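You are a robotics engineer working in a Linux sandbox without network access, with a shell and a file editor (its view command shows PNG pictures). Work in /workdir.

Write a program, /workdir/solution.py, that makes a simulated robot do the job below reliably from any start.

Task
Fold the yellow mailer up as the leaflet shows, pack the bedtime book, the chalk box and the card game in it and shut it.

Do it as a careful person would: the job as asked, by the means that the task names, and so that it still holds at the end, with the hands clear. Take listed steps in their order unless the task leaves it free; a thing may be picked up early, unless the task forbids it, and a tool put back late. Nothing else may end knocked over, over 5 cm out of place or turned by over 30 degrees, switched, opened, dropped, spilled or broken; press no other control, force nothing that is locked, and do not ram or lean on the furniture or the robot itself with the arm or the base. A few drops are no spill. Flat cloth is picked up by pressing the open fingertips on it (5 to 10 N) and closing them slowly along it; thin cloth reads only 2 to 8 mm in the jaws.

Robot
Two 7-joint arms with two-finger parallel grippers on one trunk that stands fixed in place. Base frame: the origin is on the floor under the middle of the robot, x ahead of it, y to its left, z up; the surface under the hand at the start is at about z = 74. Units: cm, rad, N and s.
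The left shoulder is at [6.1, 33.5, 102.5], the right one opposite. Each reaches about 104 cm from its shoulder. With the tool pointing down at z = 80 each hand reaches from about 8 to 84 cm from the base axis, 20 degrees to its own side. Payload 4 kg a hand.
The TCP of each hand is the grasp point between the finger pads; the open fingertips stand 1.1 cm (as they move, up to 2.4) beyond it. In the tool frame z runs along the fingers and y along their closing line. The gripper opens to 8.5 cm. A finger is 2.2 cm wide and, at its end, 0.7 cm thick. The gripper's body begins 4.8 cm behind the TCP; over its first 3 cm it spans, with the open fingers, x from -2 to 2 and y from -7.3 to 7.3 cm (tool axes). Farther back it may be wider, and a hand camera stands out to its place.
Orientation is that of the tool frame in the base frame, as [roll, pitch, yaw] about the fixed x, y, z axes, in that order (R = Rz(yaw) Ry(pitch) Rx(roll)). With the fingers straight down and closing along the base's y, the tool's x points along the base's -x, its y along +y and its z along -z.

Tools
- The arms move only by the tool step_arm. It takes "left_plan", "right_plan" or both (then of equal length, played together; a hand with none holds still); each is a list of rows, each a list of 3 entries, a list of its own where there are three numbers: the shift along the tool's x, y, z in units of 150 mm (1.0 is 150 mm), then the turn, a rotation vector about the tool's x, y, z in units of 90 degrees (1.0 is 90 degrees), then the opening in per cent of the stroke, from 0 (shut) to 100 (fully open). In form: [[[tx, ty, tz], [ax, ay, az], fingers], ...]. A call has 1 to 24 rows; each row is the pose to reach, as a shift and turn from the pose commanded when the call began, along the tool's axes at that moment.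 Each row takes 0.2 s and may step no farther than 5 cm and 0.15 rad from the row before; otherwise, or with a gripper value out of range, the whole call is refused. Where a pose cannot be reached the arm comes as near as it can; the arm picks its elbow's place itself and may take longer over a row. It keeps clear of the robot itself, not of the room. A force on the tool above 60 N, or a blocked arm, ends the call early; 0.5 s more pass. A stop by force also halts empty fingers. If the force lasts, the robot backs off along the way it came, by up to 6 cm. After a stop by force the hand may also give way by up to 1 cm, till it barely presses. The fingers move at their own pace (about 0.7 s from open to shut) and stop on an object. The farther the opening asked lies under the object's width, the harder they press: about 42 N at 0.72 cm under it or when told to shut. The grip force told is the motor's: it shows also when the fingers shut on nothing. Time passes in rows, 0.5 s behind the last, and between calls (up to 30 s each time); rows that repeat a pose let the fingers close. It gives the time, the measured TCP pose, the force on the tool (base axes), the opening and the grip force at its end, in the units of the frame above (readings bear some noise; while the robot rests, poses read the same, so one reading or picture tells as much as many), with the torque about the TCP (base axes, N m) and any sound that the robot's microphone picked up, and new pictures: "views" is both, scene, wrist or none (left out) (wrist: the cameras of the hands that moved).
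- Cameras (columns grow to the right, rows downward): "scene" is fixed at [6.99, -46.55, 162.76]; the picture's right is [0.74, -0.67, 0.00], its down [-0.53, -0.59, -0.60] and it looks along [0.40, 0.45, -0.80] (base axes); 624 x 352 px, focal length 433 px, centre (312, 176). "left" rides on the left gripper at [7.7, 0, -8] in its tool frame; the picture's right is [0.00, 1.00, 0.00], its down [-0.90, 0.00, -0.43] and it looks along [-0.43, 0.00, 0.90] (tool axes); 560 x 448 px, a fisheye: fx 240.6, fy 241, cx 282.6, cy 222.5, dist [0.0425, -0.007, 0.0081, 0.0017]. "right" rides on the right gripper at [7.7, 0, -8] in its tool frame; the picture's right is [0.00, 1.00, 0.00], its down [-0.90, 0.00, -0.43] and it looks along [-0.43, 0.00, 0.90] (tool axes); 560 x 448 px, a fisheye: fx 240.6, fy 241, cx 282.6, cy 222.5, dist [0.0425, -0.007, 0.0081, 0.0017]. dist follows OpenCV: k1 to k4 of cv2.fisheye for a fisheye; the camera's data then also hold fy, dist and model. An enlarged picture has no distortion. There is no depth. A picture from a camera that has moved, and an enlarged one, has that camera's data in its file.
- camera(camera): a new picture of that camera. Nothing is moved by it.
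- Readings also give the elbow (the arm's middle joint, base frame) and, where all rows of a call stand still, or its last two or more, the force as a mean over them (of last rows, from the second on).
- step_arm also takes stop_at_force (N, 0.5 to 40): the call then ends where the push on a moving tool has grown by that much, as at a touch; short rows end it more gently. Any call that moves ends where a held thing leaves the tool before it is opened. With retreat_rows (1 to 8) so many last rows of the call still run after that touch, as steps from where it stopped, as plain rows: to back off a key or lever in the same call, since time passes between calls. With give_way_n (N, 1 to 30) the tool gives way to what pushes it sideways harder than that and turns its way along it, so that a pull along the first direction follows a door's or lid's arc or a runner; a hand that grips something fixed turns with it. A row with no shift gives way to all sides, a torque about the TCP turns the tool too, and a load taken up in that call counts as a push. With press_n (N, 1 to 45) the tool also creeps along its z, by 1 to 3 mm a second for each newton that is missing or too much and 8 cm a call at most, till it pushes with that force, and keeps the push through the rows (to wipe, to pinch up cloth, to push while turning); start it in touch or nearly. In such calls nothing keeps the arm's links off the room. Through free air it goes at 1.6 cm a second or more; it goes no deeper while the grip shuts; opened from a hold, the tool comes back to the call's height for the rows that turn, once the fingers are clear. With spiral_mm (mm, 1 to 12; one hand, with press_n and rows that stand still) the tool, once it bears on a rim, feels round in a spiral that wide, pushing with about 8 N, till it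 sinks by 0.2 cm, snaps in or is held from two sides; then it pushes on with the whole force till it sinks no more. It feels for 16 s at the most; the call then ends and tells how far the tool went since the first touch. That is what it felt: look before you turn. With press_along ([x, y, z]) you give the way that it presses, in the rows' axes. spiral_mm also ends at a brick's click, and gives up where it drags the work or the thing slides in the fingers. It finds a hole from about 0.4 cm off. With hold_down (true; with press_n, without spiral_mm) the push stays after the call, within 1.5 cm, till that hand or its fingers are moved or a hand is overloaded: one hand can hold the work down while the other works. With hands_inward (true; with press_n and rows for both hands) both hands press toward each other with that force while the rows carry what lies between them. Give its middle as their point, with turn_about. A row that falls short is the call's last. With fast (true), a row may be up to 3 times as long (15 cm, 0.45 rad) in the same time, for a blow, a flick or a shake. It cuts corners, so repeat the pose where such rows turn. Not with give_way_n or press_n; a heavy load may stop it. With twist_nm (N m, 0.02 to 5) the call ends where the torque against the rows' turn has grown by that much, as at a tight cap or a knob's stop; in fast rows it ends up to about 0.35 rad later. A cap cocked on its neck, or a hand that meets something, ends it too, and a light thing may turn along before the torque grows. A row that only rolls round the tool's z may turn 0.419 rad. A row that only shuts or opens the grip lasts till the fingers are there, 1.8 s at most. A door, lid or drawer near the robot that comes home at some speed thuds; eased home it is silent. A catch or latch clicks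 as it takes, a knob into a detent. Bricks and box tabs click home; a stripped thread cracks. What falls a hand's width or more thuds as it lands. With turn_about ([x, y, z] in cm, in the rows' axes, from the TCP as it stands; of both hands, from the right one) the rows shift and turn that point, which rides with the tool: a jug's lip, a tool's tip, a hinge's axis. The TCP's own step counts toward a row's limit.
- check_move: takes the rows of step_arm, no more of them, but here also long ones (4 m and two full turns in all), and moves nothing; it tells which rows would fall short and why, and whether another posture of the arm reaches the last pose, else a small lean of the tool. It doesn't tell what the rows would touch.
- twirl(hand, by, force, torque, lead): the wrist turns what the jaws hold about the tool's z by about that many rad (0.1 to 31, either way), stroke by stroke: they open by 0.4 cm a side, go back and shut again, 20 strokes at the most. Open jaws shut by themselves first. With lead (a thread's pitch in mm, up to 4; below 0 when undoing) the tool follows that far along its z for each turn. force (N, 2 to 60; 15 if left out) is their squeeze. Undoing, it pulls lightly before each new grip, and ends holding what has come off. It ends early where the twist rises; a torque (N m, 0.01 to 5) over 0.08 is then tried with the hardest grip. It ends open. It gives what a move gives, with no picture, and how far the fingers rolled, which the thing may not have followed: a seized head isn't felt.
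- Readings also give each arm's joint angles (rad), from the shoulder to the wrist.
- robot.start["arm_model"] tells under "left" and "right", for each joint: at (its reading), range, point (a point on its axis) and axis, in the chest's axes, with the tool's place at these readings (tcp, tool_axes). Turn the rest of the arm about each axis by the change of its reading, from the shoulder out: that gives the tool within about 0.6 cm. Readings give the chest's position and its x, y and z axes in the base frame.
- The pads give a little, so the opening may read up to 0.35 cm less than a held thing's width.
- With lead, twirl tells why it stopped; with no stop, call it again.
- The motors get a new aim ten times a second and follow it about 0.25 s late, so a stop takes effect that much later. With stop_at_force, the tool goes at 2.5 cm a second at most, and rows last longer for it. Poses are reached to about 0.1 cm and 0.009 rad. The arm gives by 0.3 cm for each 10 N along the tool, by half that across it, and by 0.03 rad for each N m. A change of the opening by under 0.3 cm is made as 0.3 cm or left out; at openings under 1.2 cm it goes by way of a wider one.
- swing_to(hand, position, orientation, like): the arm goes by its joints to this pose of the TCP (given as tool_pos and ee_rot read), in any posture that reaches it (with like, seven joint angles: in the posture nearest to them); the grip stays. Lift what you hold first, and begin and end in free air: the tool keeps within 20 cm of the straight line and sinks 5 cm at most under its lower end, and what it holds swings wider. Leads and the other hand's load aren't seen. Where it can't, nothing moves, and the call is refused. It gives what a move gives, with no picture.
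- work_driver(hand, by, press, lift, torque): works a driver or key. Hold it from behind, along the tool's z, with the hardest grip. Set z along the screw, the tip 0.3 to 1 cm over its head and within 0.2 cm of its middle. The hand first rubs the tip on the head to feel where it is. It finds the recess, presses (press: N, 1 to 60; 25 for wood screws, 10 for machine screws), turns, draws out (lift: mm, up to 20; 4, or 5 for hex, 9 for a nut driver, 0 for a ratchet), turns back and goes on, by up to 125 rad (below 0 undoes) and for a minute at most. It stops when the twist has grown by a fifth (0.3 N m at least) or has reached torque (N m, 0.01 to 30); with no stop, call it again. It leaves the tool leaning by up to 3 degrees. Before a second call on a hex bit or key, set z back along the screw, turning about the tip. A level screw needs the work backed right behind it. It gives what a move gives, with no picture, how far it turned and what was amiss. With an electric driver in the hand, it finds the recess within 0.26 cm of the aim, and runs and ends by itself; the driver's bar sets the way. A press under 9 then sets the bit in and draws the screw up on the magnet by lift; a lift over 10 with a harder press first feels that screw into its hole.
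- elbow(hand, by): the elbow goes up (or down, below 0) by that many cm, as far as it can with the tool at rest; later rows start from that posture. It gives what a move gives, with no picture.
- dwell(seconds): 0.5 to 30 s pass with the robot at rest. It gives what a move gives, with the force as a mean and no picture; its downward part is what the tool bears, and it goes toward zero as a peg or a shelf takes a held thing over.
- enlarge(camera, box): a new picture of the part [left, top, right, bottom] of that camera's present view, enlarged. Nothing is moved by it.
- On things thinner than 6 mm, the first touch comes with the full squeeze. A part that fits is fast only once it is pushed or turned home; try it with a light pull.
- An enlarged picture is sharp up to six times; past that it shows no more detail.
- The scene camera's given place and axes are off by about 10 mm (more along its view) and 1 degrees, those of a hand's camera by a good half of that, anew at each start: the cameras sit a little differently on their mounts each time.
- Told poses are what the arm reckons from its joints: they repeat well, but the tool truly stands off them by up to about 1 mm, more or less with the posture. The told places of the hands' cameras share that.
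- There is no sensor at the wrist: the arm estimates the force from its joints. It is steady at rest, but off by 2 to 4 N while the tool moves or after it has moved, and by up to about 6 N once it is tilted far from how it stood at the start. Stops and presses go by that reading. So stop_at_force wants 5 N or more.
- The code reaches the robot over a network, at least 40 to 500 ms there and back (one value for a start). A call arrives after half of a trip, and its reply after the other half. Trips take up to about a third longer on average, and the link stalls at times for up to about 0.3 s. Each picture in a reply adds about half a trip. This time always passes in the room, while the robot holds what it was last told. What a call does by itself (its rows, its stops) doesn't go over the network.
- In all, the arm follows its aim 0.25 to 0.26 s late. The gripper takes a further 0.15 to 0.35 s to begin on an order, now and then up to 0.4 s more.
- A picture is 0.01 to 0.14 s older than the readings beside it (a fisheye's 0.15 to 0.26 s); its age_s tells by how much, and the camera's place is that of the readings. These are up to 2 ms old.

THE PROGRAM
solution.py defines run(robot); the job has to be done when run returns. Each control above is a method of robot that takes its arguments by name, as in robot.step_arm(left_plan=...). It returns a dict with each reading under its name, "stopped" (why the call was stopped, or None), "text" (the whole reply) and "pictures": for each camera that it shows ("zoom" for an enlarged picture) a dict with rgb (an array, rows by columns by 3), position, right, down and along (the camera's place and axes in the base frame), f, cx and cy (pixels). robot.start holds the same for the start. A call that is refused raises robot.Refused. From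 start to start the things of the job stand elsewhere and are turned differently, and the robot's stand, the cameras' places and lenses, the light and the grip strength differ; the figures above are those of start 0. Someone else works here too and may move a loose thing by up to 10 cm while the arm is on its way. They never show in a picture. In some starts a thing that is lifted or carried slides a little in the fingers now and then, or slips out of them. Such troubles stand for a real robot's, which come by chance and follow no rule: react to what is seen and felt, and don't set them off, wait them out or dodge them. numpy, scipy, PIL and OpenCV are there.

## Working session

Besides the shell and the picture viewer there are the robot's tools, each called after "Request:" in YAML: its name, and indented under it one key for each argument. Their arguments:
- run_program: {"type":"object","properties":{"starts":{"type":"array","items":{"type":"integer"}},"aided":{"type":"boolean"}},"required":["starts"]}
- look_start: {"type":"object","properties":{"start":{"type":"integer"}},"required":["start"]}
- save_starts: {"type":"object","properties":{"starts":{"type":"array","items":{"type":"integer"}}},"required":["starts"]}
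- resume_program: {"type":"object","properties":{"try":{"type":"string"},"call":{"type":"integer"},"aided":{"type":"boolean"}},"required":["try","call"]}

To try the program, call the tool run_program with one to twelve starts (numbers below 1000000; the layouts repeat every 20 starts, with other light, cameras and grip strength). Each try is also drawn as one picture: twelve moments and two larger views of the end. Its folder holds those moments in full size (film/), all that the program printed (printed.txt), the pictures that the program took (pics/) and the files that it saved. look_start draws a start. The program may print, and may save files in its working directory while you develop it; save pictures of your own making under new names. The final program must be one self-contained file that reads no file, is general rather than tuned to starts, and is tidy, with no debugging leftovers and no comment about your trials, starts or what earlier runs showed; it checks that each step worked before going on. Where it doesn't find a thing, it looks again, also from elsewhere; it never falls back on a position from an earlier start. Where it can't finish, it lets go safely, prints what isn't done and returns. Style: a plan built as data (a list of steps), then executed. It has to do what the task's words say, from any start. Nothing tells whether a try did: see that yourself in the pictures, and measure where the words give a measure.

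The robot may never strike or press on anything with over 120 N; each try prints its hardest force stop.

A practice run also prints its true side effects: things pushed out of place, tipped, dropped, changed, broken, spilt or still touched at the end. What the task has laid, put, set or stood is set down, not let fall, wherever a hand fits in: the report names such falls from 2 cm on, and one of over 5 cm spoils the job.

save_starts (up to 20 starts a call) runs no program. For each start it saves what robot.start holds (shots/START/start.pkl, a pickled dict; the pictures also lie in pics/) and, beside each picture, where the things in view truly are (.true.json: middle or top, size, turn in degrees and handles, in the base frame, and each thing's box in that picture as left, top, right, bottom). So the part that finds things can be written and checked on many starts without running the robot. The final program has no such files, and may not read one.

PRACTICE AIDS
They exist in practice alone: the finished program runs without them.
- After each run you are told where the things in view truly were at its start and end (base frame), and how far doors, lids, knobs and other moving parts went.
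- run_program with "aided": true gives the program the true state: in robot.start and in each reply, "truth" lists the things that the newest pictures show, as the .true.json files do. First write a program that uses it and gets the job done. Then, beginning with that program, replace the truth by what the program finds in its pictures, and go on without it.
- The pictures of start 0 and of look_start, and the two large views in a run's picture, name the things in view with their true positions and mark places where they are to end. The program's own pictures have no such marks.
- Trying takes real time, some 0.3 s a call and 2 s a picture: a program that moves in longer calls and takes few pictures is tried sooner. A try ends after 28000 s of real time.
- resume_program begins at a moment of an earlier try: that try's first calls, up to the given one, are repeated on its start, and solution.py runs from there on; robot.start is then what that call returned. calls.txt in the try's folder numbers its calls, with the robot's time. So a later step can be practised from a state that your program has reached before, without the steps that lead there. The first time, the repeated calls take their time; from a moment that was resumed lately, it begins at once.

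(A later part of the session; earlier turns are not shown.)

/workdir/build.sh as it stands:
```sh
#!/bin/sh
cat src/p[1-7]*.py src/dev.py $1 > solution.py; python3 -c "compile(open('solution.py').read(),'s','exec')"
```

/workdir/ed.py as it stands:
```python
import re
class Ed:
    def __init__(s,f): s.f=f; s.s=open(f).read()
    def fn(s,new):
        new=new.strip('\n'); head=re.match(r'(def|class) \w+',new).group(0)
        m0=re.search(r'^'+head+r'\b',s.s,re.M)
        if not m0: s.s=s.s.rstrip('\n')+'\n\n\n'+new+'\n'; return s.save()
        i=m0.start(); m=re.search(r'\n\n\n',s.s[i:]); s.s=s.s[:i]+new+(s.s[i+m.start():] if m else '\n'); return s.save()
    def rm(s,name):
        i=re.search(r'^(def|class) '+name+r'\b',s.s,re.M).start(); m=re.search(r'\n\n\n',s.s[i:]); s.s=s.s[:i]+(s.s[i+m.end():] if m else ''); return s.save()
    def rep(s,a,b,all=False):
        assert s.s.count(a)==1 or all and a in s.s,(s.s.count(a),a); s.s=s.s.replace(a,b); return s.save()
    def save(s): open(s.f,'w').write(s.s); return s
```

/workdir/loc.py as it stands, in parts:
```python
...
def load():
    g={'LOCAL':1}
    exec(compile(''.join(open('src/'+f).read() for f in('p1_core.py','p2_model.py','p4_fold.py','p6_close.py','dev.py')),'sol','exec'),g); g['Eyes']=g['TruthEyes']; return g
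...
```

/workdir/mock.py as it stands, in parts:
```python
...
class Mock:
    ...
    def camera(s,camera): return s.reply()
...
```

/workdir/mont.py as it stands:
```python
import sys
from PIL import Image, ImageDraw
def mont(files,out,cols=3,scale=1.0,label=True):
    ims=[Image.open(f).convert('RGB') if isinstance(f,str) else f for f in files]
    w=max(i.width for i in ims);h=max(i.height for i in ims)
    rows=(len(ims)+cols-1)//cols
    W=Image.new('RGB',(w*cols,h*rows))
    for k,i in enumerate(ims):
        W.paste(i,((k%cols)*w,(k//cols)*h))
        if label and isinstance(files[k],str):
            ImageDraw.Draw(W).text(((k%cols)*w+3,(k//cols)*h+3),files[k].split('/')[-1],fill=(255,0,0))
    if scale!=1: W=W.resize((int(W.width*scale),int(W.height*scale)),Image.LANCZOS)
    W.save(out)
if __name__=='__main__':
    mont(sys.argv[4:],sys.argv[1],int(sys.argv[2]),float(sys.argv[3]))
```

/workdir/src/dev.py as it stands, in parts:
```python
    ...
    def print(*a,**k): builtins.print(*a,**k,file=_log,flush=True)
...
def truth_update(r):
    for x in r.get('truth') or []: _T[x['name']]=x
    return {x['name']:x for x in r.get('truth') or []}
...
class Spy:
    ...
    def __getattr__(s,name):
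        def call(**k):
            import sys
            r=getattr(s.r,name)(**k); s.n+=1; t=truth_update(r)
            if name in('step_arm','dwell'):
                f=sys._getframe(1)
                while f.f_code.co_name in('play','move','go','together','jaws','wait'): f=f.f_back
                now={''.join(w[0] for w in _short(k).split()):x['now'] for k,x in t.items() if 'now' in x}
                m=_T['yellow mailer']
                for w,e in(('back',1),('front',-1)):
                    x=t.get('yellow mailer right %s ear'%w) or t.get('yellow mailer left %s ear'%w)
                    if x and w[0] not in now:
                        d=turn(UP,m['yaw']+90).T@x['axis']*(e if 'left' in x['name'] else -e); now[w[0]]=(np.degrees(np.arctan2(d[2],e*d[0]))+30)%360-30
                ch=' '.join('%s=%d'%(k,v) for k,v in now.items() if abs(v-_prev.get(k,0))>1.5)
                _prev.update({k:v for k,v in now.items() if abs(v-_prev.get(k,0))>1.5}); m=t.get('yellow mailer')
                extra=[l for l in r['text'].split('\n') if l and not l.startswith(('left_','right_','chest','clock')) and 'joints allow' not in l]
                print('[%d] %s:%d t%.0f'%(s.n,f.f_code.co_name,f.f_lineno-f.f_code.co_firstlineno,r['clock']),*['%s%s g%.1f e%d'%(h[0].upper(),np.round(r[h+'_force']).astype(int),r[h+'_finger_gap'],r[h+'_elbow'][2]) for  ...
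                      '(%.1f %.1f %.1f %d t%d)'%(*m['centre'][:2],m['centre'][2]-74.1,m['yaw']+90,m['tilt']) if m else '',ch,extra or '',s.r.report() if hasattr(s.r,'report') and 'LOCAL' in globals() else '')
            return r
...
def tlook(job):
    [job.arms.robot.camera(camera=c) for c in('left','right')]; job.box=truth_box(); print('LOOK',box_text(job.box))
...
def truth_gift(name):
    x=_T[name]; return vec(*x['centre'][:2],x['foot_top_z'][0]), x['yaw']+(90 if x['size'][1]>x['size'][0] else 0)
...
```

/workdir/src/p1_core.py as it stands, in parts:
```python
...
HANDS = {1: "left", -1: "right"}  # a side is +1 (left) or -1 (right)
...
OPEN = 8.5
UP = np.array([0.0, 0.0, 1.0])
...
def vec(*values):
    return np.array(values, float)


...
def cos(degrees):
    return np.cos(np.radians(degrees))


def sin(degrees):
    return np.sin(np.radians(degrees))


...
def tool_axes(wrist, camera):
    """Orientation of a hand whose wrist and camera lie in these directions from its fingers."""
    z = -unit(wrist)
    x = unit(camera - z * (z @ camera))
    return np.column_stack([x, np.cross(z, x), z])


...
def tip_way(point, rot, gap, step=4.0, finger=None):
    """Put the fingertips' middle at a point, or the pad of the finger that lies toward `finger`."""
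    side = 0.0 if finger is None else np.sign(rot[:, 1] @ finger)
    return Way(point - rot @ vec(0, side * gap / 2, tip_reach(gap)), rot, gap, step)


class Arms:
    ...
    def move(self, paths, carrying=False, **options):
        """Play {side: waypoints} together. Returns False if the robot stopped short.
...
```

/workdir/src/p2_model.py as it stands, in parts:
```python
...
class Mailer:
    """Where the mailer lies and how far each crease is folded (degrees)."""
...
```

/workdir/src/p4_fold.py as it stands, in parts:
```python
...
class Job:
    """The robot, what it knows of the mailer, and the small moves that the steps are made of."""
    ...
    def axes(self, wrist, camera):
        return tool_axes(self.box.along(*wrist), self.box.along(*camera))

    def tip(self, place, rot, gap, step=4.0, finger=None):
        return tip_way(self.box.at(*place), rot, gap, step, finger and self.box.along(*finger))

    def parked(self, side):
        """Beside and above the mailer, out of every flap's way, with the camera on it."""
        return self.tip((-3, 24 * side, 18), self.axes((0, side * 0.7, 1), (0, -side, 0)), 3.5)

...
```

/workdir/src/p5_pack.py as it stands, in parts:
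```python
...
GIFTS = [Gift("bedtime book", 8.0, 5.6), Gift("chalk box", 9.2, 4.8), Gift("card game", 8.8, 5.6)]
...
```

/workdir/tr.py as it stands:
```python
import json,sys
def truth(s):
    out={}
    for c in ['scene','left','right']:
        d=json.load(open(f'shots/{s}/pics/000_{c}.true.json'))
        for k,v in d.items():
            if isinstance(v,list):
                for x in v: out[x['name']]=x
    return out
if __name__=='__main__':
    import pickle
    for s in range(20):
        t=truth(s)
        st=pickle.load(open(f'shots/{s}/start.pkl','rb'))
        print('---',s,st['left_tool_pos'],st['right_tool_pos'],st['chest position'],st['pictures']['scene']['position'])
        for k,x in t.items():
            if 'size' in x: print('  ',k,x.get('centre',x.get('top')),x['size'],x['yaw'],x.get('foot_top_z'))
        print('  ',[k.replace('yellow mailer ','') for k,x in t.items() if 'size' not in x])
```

Request:
resume_program:
  try: "030_start1"
  call: 154
  aided: true

```text
start 1: the program ran to its end; ended at 577 s after 70 calls; force stops 0; side effects: none; picture: runs/031_start1/film.png
truly, at the start (base frame, cm): yellow mailer middle [44.3, 11.9, 74.1], turned -119.0 degrees; bedtime book middle [53.2, -39.5, 75.3], turned 109.0 degrees; yellow mailer inside top [44.6, 11.7, 74.3], turned -119.0 degrees; chalk box middle [50.3, -31.2, 75.3], turned 19.0 degrees; card game middle [47.4, -22.9, 75.3], turned 19.0 degrees; yellow mailer back wall middle [52.9, 7.2, 74.1], turned to -0.0 degrees (shut 90.0, open 0.0); gift tray middle [50.3, -31.2, 74.5], turned 19.0 degrees; yellow mailer front wall middle [35.7, 16.6, 74.1], turned to 0.0 degrees (shut 90.0, open 0.0); yellow mailer right outer wall middle [37.8, 0.0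, 74.1], turned to 0.0 degrees (shut 90.0, open 0.0); yellow mailer left outer wall middle [50.7, 23.8, 74.1], turned to 0.0 degrees (shut 90.0, open 0.0); yellow mailer right back ear middle [46.9, -3.5, 74.1], turned to 0.0 degrees (shut 90.0, open 0.0); yellow mailer left back ear middle [58.6, 18.1, 74.1], turned to 0.0 degrees (shut 90.0, open 0.0); yellow mailer right front ear middle [29.9, 5.8, 74.1], turned to -0.0 degrees (shut 90.0, open 0.0); yellow mailer left front ear middle [41.6, 27.3, 74.1], turned to -0.0 degrees (shut 90.0, open 0.0); yellow mailer right wall top middle [35.9, -3.5, 74.1], turned to 0.0 degrees (shut 90.0, open 0.0); yellow mailer left wall top middle [52.6, 27.3, 74.1], turned to 0.0 degrees (shut 90.0, open 0.0)
truly, at the end (base frame, cm): yellow mailer right wall top middle [46.3, 12.2, 81.5], turned to 81.5 degrees (shut 90.0, open 0.0); yellow mailer left wall top middle [47.0, 31.2, 81.4], turned to 93.9 degrees (shut 90.0, open 0.0); yellow mailer left outer wall middle [47.0, 31.5, 77.8], turned to 89.6 degrees (shut 90.0, open 0.0); yellow mailer right outer wall middle [46.3, 11.8, 77.8], turned to 89.7 degrees (shut 90.0, open 0.0); yellow mailer right inner wall middle [46.3, 12.6, 78.0], turned to 97.9 degrees (shut 90.0, open 0.0); yellow mailer left inner wall middle [46.9, 30.8, 77.8], turned to 85.5 degrees (shut 90.0, open 0.0); yellow mailer left lid wing middle [47.0, 30.2, 78.5], turned to 94.1 degrees (shut 90.0, open 0.0); yellow mailer right lid wing middle [46.5, 13.3, 78.5], turned to 96.3 degrees (shut 90.0, open 0.0); yellow mailer lid middle [46.7, 21.7, 81.2], turned to 91.2 degrees (shut 90.0, open 0.0); yellow mailer front wall middle [40.4, 21.9, 77.8], turned to 89.3 degrees (shut 90.0, open 0.0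); yellow mailer tuck flap middle [40.8, 21.9, 77.7], turned to 88.4 degrees (shut 90.0, open 0.0); yellow mailer back wall middle [52.7, 21.5, 77.8], turned to 91.0 degrees (shut 90.0, open 0.0); gift tray middle [50.5, -31.2, 74.5], turned 19.0 degrees; mailer leaflet middle [86.3, 2.1, 87.3], turned -90.0 degrees
truly, parts that move: yellow mailer back wall turns from 90 (shut) to 0 (open) degrees: -0 at the start, -0 to 91.1 on the way, 91 at the end; yellow mailer front wall turns from 90 (shut) to 0 (open) degrees: 0 at the start, 0 to 90.2 on the way, 89.3 at the end; yellow mailer right outer wall turns from 90 (shut) to 0 (open) degrees: 0 at the start, 0 to 89.7 on the way, 89.7 at the end; yellow mailer left outer wall turns from 90 (shut) to 0 (open) degrees: 0 at the start, 0 to 89.6 on the way, 89.6 at the end; yellow mailer right back ear turns from 90 (shut) to 0 (open) degrees: 0 at the start, 0 to 89.6 on the way, 89.6 at the end; yellow mailer left back ear turns from 90 (shut) to 0 (open) degrees: 0 at the start, 0 to 89.6 on the way, 89.6 at the end; yellow mailer right front ear turns from 90 (shut) to 0 (open) degrees: -0 at the start, -0 to 89.6 on the way, 89.6 at the end; yellow mailer left front ear turns from 90 (shut) to 0 (open) degrees: -0 at the start, -0 to 89.6 on the way, 89.6 at the end
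```

```bash
cd /workdir && ./lg 1 250 | sed -E 's/ [lr](fe|be|o|t|i)=[0-9]+//g'
```

```text
runs/031_start1/ 07:43:43
[1] run:1 t401 L[ 0  1 -1] g3.5 e133 R[-2  1  0] g7.6 e134 (44.1 25.1 0.0 -2 t0) rw=-10 b=89 f=90  
[2] hold_front:3 t404 L[ 1  2 -1] g4.0 e129 (44.1 25.1 0.0 -2 t0)  
[3] hold_front:4 t406 L[ 2  2 -1] g0.3 e129 (44.0 25.2 0.0 -2 t0)   
LOOK (44.0 25.2 -2.0) f=90 b=89 rw=-11
[6] slide:3 t410 L[ 1  2 -1] g0.3 e128 (48.0 21.9 0.1 0 t0)  
LOOK (48.0 21.9 0.0) f=90 b=90 rw=-11
[9] bend_tuck:3 t416 R[-2 -5  0] g5.0 e128 (48.0 21.9 0.1 0 t0)   
[10] bend_tuck:4 t418 R[-2 -3 -1] g0.3 e128 (48.0 21.9 0.1 0 t0)   
[11] bend_tuck:5 t422 R[-4  0  5] g0.3 e100 (48.0 21.8 0.1 0 t0) t=127 l=-15 b=85  
[12] bend_tuck:6 t429 L[ 3 -1  0] g0.3 e128 R[-4  0  4] g0.3 e100 (48.0 21.8 0.1 -1 t0)   
[13] bend_tuck:7 t432 R[-2  2 -2] g0.3 e113 (47.9 21.8 0.1 -1 t0) t=68 l=-3 b=89  
[14] bend_tuck:8 t433 R[-2  1  3] g0.3 e112 (47.9 21.8 0.1 -1 t0)   
LOOK (47.9 21.8 -1.0) f=90 b=89 l=-4 t=70 rw=-11
[17] let_go:1 t435 L[ 2  1 -1] g3.0 e128 (47.8 21.8 0.1 0 t0)   
[18] let_go:2 t439 L[ 0  2 -1] g3.5 e133 (47.8 21.7 0.1 0 t0) t=70  
LOOK (47.8 21.7 0.0) f=90 b=90 l=-4 t=70 rw=-11
[21] fold_wing:15 t442 L[ 2  2 -2] g6.5 e110 (47.8 21.7 0.1 0 t0)   
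[22] fold_wing:16 t448 L[ 4  5 -1] g1.9 e114 (47.4 21.3 0.0 1 t0) lw=158 l=-6  
[23] fold_wing:18 t457 L[ 4  5 -1] g1.9 e114 R[-3 -6  4] g0.3 e112 (47.4 21.3 0.0 1 t0)   
[24] fold_wing:19 t460 L[ 2  2 -2] g6.5 e114 (47.3 21.5 0.1 1 t0) lw=94 t=72  
[25] fold_wing:20 t461 L[ 1  2 -2] g6.5 e114 (47.3 21.5 0.1 1 t0)   
LOOK (47.3 21.5 1.0) f=90 b=90 l=-7 t=72 lw=94 rw=-11
[28] hand_over:3 t467 L[ 2  1 -2] g3.0 e129 (47.3 21.5 0.1 1 t0)   
[29] hand_over:4 t468 L[3 1 1] g0.3 e129 (47.3 21.5 0.0 1 t0)   
[30] hand_over:5 t470 L[3 2 8] g0.3 e129 (47.3 21.5 0.0 1 t0)   
[31] let_go:1 t471 R[-2 -2 -1] g3.0 e112 (47.3 21.5 0.0 1 t0)   
[32] let_go:2 t475 R[ 0 -2  0] g3.5 e139 (47.3 21.5 0.0 1 t0)   
LOOK (47.3 21.5 1.0) f=90 b=90 l=-7 t=73 lw=94 rw=-11
[35] fold_wing:15 t478 R[-1 -5  0] g6.5 e114 (47.3 21.5 0.0 1 t0)   
[36] fold_wing:16 t484 R[ 0 -9 -3] g1.7 e112 (46.9 21.7 0.0 -1 t0) rw=161  
[37] fold_wing:18 t492 L[0 4 7] g0.4 e129 R[ 0 -9 -3] g1.7 e112 (46.9 21.7 0.0 -1 t0)   
[38] fold_wing:19 t495 R[-2 -2 -2] g6.4 e113 (46.8 21.6 0.0 -1 t0) rw=96 t=73 l=-7  
[39] fold_wing:20 t497 R[-1 -3 -2] g6.4 e117 (46.8 21.6 0.1 -1 t0)   
LOOK (46.8 21.6 -1.0) f=90 b=90 l=-8 t=74 lw=94 rw=96
[42] let_go:1 t500 R[-2 -3 -2] g3.0 e117 (46.8 21.6 0.0 -1 t0)   
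[43] let_go:2 t502 R[-1 -3 -1] g3.5 e140 (46.8 21.6 0.1 -1 t0)   
LOOK (46.8 21.6 -1.0) f=90 b=90 l=-8 t=74 lw=94 rw=96
[46] free_tuck:1 t505 L[2 0 0] g0.3 e124 (46.7 21.7 0.0 -2 t0) t=82 l=-2  
[47] let_go:1 t506 L[ 2  0 -1] g1.6 e124 (46.7 21.7 0.0 -2 t0) t=76  
[48] let_go:2 t511 L[ 0  2 -2] g3.5 e133 (46.7 21.7 0.0 -2 t0)   
LOOK (46.7 21.7 -2.0) f=90 b=90 l=-2 t=76 lw=94 rw=96
[51] tuck_in:14 t516 L[ 1  1 -1] g7.0 e132 (46.7 21.7 0.0 -2 t0)   
[52] tuck_in:15 t520 L[2 1 2] g6.8 e134 (46.7 21.7 0.0 -2 t0) t=80 l=39 b=91  
[53] back_up:2 t526 R[ 1 -3  0] g0.0 e117 (46.7 21.7 0.0 -2 t0)   
[54] tuck_in:17 t528 L[0 1 2] g4.8 e135 (46.8 21.7 0.0 -2 t0) t=114 l=44  
[55] tuck_in:18 t532 L[3 2 1] g5.0 e130 (46.8 21.7 0.0 -2 t0) t=110 l=61  
[56] tuck_in:19 t536 L[2 2 2] g8.3 e132 (46.6 21.7 0.0 -2 t0) t=90 l=89  
[57] tuck_in:20 t540 L[0 2 0] g8.3 e132 R[ 0 -3  0] g0.0 e117 (46.6 21.7 0.0 -2 t0)   
[58] tuck_in:21 t542 L[ 0  2 -2] g8.5 e134 (46.6 21.7 0.0 -2 t0)   
LOOK (46.6 21.7 -2.0) f=89 b=91 l=89 t=90 lw=94 rw=96
[61] press_lid:2 t544 L[ 1  3 -1] g0.0 e135 (46.6 21.7 0.0 -2 t0)   
[62] press_lid:3 t547 L[-1  2 12] g0.0 e132 (46.6 21.7 0.0 -2 t0) l=91 t=88  
[63] press_lid:4 t551 L[-1  2 12] g0.0 e132 R[ 0 -3  0] g0.0 e117 (46.6 21.7 0.0 -2 t0)   
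[64] press_lid:5 t555 L[1 3 0] g3.5 e133 (46.6 21.7 0.0 -2 t0)   
[65] press_lid:6 t559 R[-2 -2 -1] g3.5 e140 (46.6 21.7 0.0 -2 t0)   
LOOK (46.6 21.7 -2.0) f=89 b=91 l=91 t=88 lw=94 rw=96
[68] run:5 t576 L[ 1  2 -1] g3.5 e133 R[-2 -2 -1] g3.5 e140    
LOOK (46.6 21.7 -2.0) f=89 b=91 l=91 t=88 lw=94 rw=96
```

View /workdir/runs/031_start1/film.png

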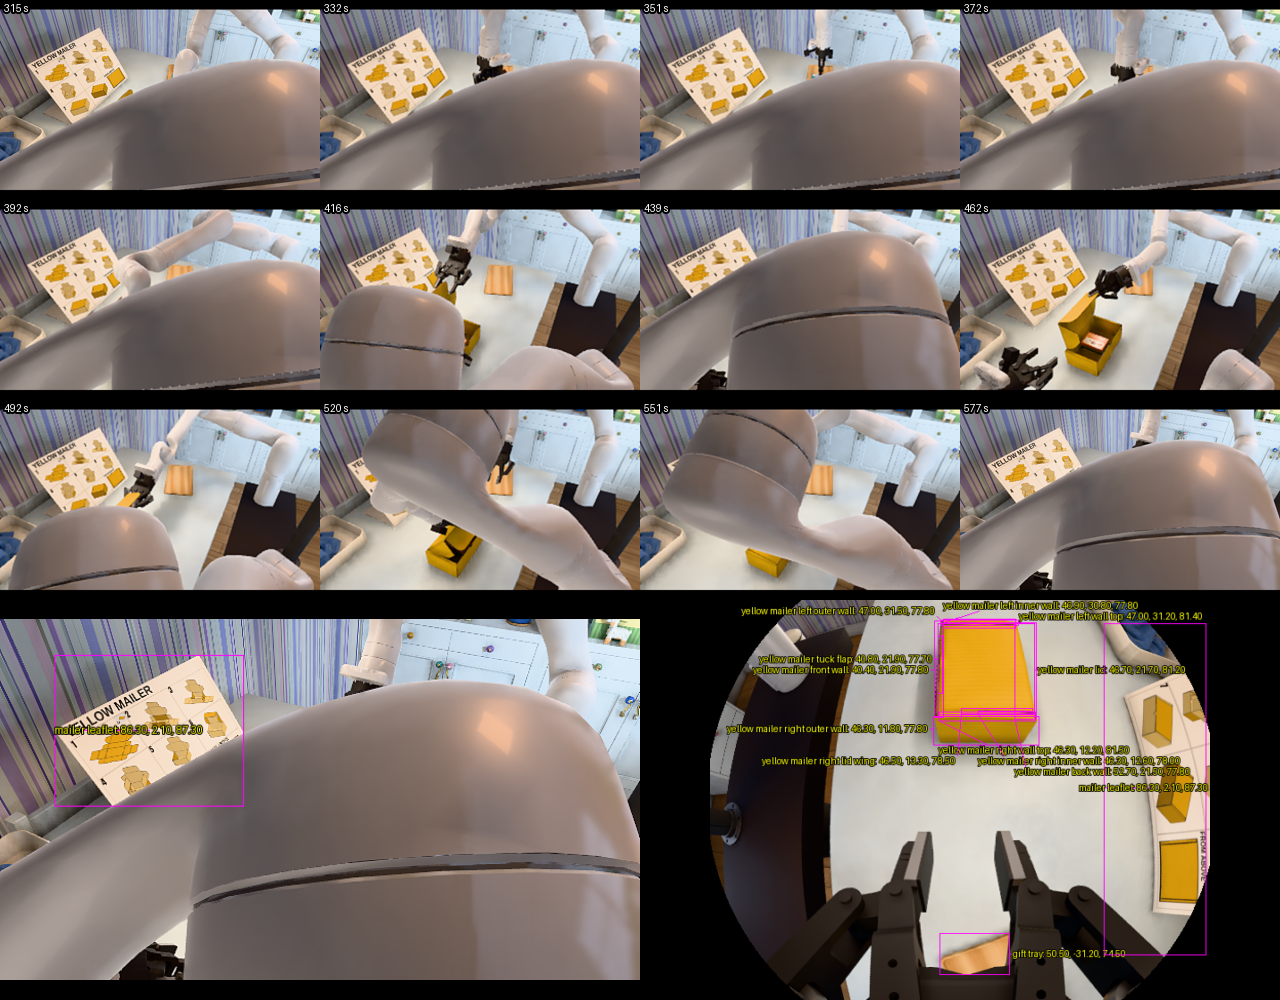

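```bash
cd /workdir; mkdir -p bak && cp -r src bak/src_031
```

```text
(no output)
```

```bash
cd /workdir && ls shots/0/pics; python3 mont.py pics/a.png 5 0.5 $(for i in $(seq 0 19); do ls shots/$i/pics/*left.png; done); python3 mont.py pics/b.png 4 0.58 $(for i in $(seq 0 19); do ls shots/$i/pics/*scene.png; done); python3 -c "
import pickle,numpy as np
from tr import *
for s in range(20):
    r=pickle.load(open(f'shots/{s}/start.pkl','rb')); p=r['pictures']; t=truth(s); m=t['yellow mailer']; g=t['gift tray']; l=t.get('mailer leaflet')
    print(s,r['left_tool_pos'],r['right_tool_pos'],m['centre'],m['yaw']+90,g['centre'][:2],g['yaw'],l and l['centre'][:2],[round(p['left'][k],1) for k in('f','fy','cx','cy')])
"
```

```text
000_left.json
000_left.png
000_left.true.json
000_right.json
000_right.png
000_right.true.json
000_scene.json
000_scene.png
000_scene.true.json
0 [53.22, 11.15, 97.47] [52.35, -34.51, 98.51] [43.0, 9.8, 74.1] 10.0 [50.3, -36.8] -58.0 None [240.6, 241.0, 282.6, 222.5]
1 [44.65, 11.14, 105.02] [46.37, -28.37, 106.18] [44.3, 11.9, 74.1] -29.0 [50.3, -31.2] 19.0 None [240.6, 241.0, 282.6, 222.5]
2 [49.33, 22.79, 102.7] [51.1, -18.81, 100.85] [54.6, 20.7, 74.1] 36.0 [64.6, -21.3] -93.0 None [240.6, 241.0, 282.6, 222.5]
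3 [48.41, 24.69, 106.62] [49.68, -22.01, 103.63] [44.0, 18.5, 74.1] 11.0 [50.6, -16.6] -63.0 None [240.6, 241.0, 282.6, 222.5]
4 [45.44, 7.16, 107.12] [47.37, -26.66, 101.87] [50.4, 12.9, 74.1] 61.0 [59.0, -29.2] -53.0 None [240.6, 241.0, 282.6, 222.5]Traceback (most recent call last):
  File "<string>", line 5, in <module>
    r=pickle.load(open(f'shots/{s}/start.pkl','rb')); p=r['pictures']; t=truth(s); m=t['yellow mailer']; g=t['gift tray']; l=t.get('mailer leaflet')
                                                                                                           ~^^^^^^^^^^^^^
KeyError: 'gift tray'
```

View /workdir/pics/a.png

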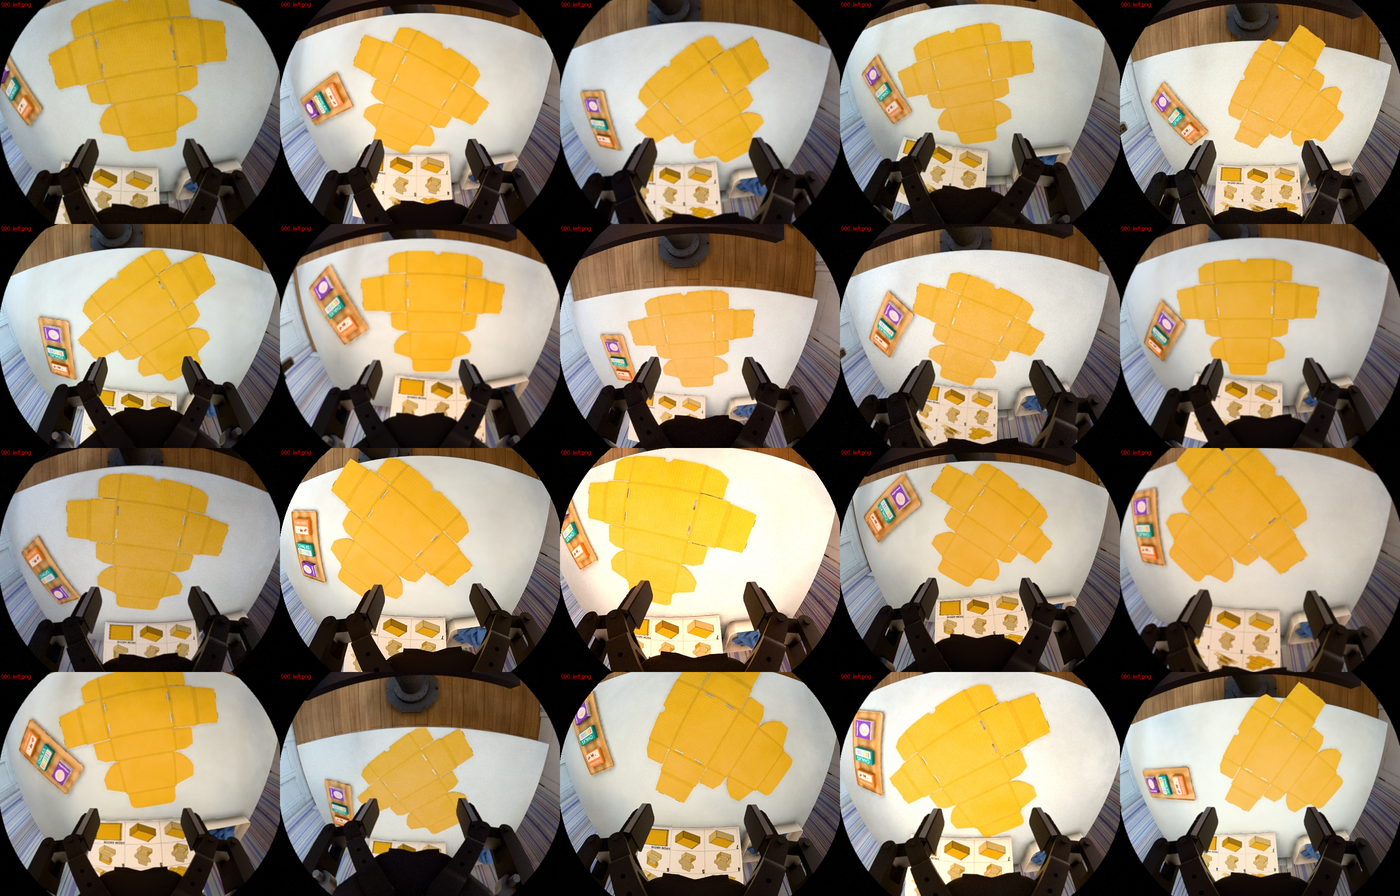

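View /workdir/pics/b.png

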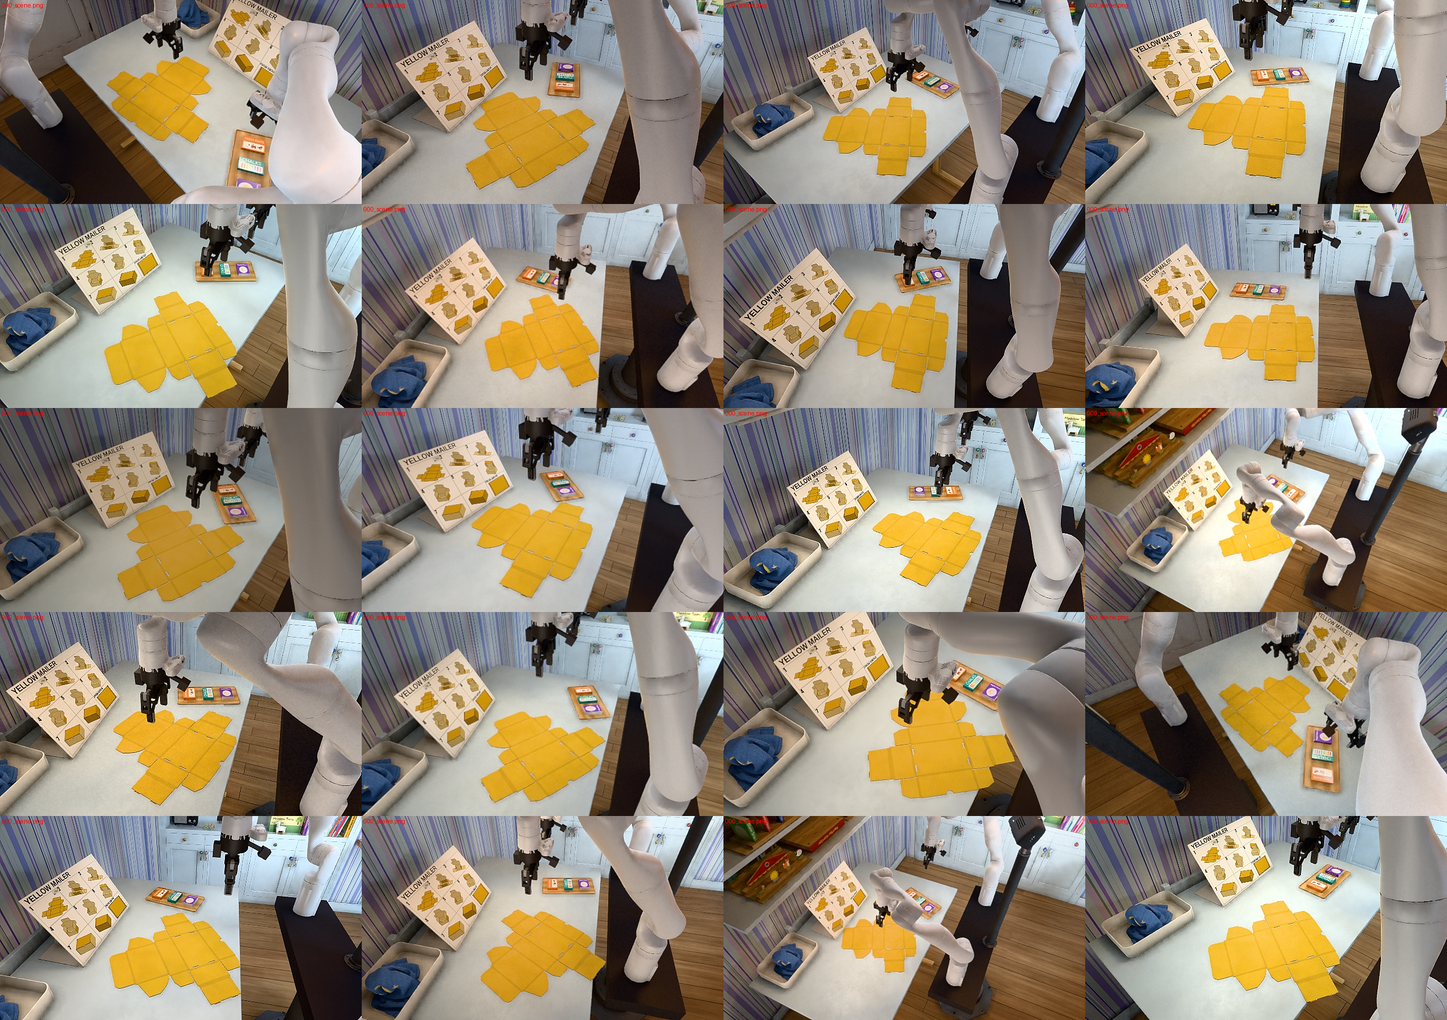

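```bash
cd /workdir && cat cam.py; python3 -c "
from tr import *
print([truth(s)['yellow mailer']['foot_top_z'] for s in range(20)])"
python3 - <<'EOF'
from ed import Ed
e=Ed('src/p4_fold.py').rep('self.tip((-3, 24 * side, 18), self.axes((0, side * 0.7, 1), (0, -side, 0)), 3.5)','self.tip((-2, 23 * side, 27), self.axes((0, side * 1.1, 1), (0, -side, 0)), OPEN)')
e=Ed('src/dev.py').rep("s.n+=1; t=truth_update(r)\n","""s.n+=1; t=truth_update(r)
            if name=='camera' and 'LOCAL' not in globals():
                import pickle
                p=dict(r['pictures'][k['camera']]); p['rgb']=cv2.imencode('.png',p['rgb'])[1]
                pickle.dump(dict(n=s.n,cam=k['camera'],pic=p,truth=dict(_T),fresh=list(t)),open('looks.pkl','ab'))
""")
EOF
cat > e.py <<'EOF'
def run(robot):
    job=Job(Spy(robot)); a=job.arms; tlook(job); c=Mailer(job.box.origin,0)
    def both(f):
        job.box=c; a.move({s:[f(s)] for s in HANDS}); tlook(job)
    both(lambda s:job.tip((2,13*s,25),job.axes((0,0.2*s,1),(-1,0,0)),OPEN))
    both(job.parked)
    both(lambda s:job.tip((6,16*s,24),job.axes((0,0.3*s,1),(1,0,0)),OPEN))
    both(job.parked)
    a.robot.camera(camera='scene')
    try:
      for g in GIFTS:
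        foot,h=truth_gift(g.name); h=(h-15)%180+15; d=vec(cos(h),sin(h),0); rot=tool_axes(UP,d)
        if g is GIFTS[0]: a.move({-1:[tip_way(vec(58,-25,100),tool_axes(UP,vec(-1,0,0)),OPEN)]}); a.robot.camera(camera='right')
        for z,o in((12,-4),(3.5,0)):
            a.move({-1:[tip_way(foot+z*UP+o*d,rot,OPEN)]}); a.robot.camera(camera='right')
    except KeyError as e: print(e)
EOF
./build.sh e.py
```

```text
import numpy as np, cv2
def project(c,P):
    d=np.asarray(P,float)-c['position']
    x,y,z=d@np.asarray(c['right']),d@np.asarray(c['down']),d@np.asarray(c['along'])
    if c.get('model')=='fisheye':
        r=np.hypot(x,y)+1e-9; th=np.arctan2(r,z); k=c['dist']; t2=th*th
        s=th*(1+t2*(k[0]+t2*(k[1]+t2*(k[2]+t2*k[3]))))/r
    else: s=1/z
    return np.stack([c['cx']+c['f']*x*s,c['cy']+c.get('fy',c['f'])*y*s],-1)
[[74.0, 74.3], [74.0, 74.3], [74.0, 74.3], [74.0, 74.3], [74.0, 74.3], [74.0, 74.3], [74.0, 74.3], [74.0, 74.3], [74.0, 74.3], [74.0, 74.3], [74.0, 74.3], [74.0, 74.3], [74.0, 74.3], [74.0, 74.3], [74.0, 74.3], [74.0, 74.3], [74.0, 74.3], [74.0, 74.3], [74.0, 74.3], [74.0, 74.3]]
```

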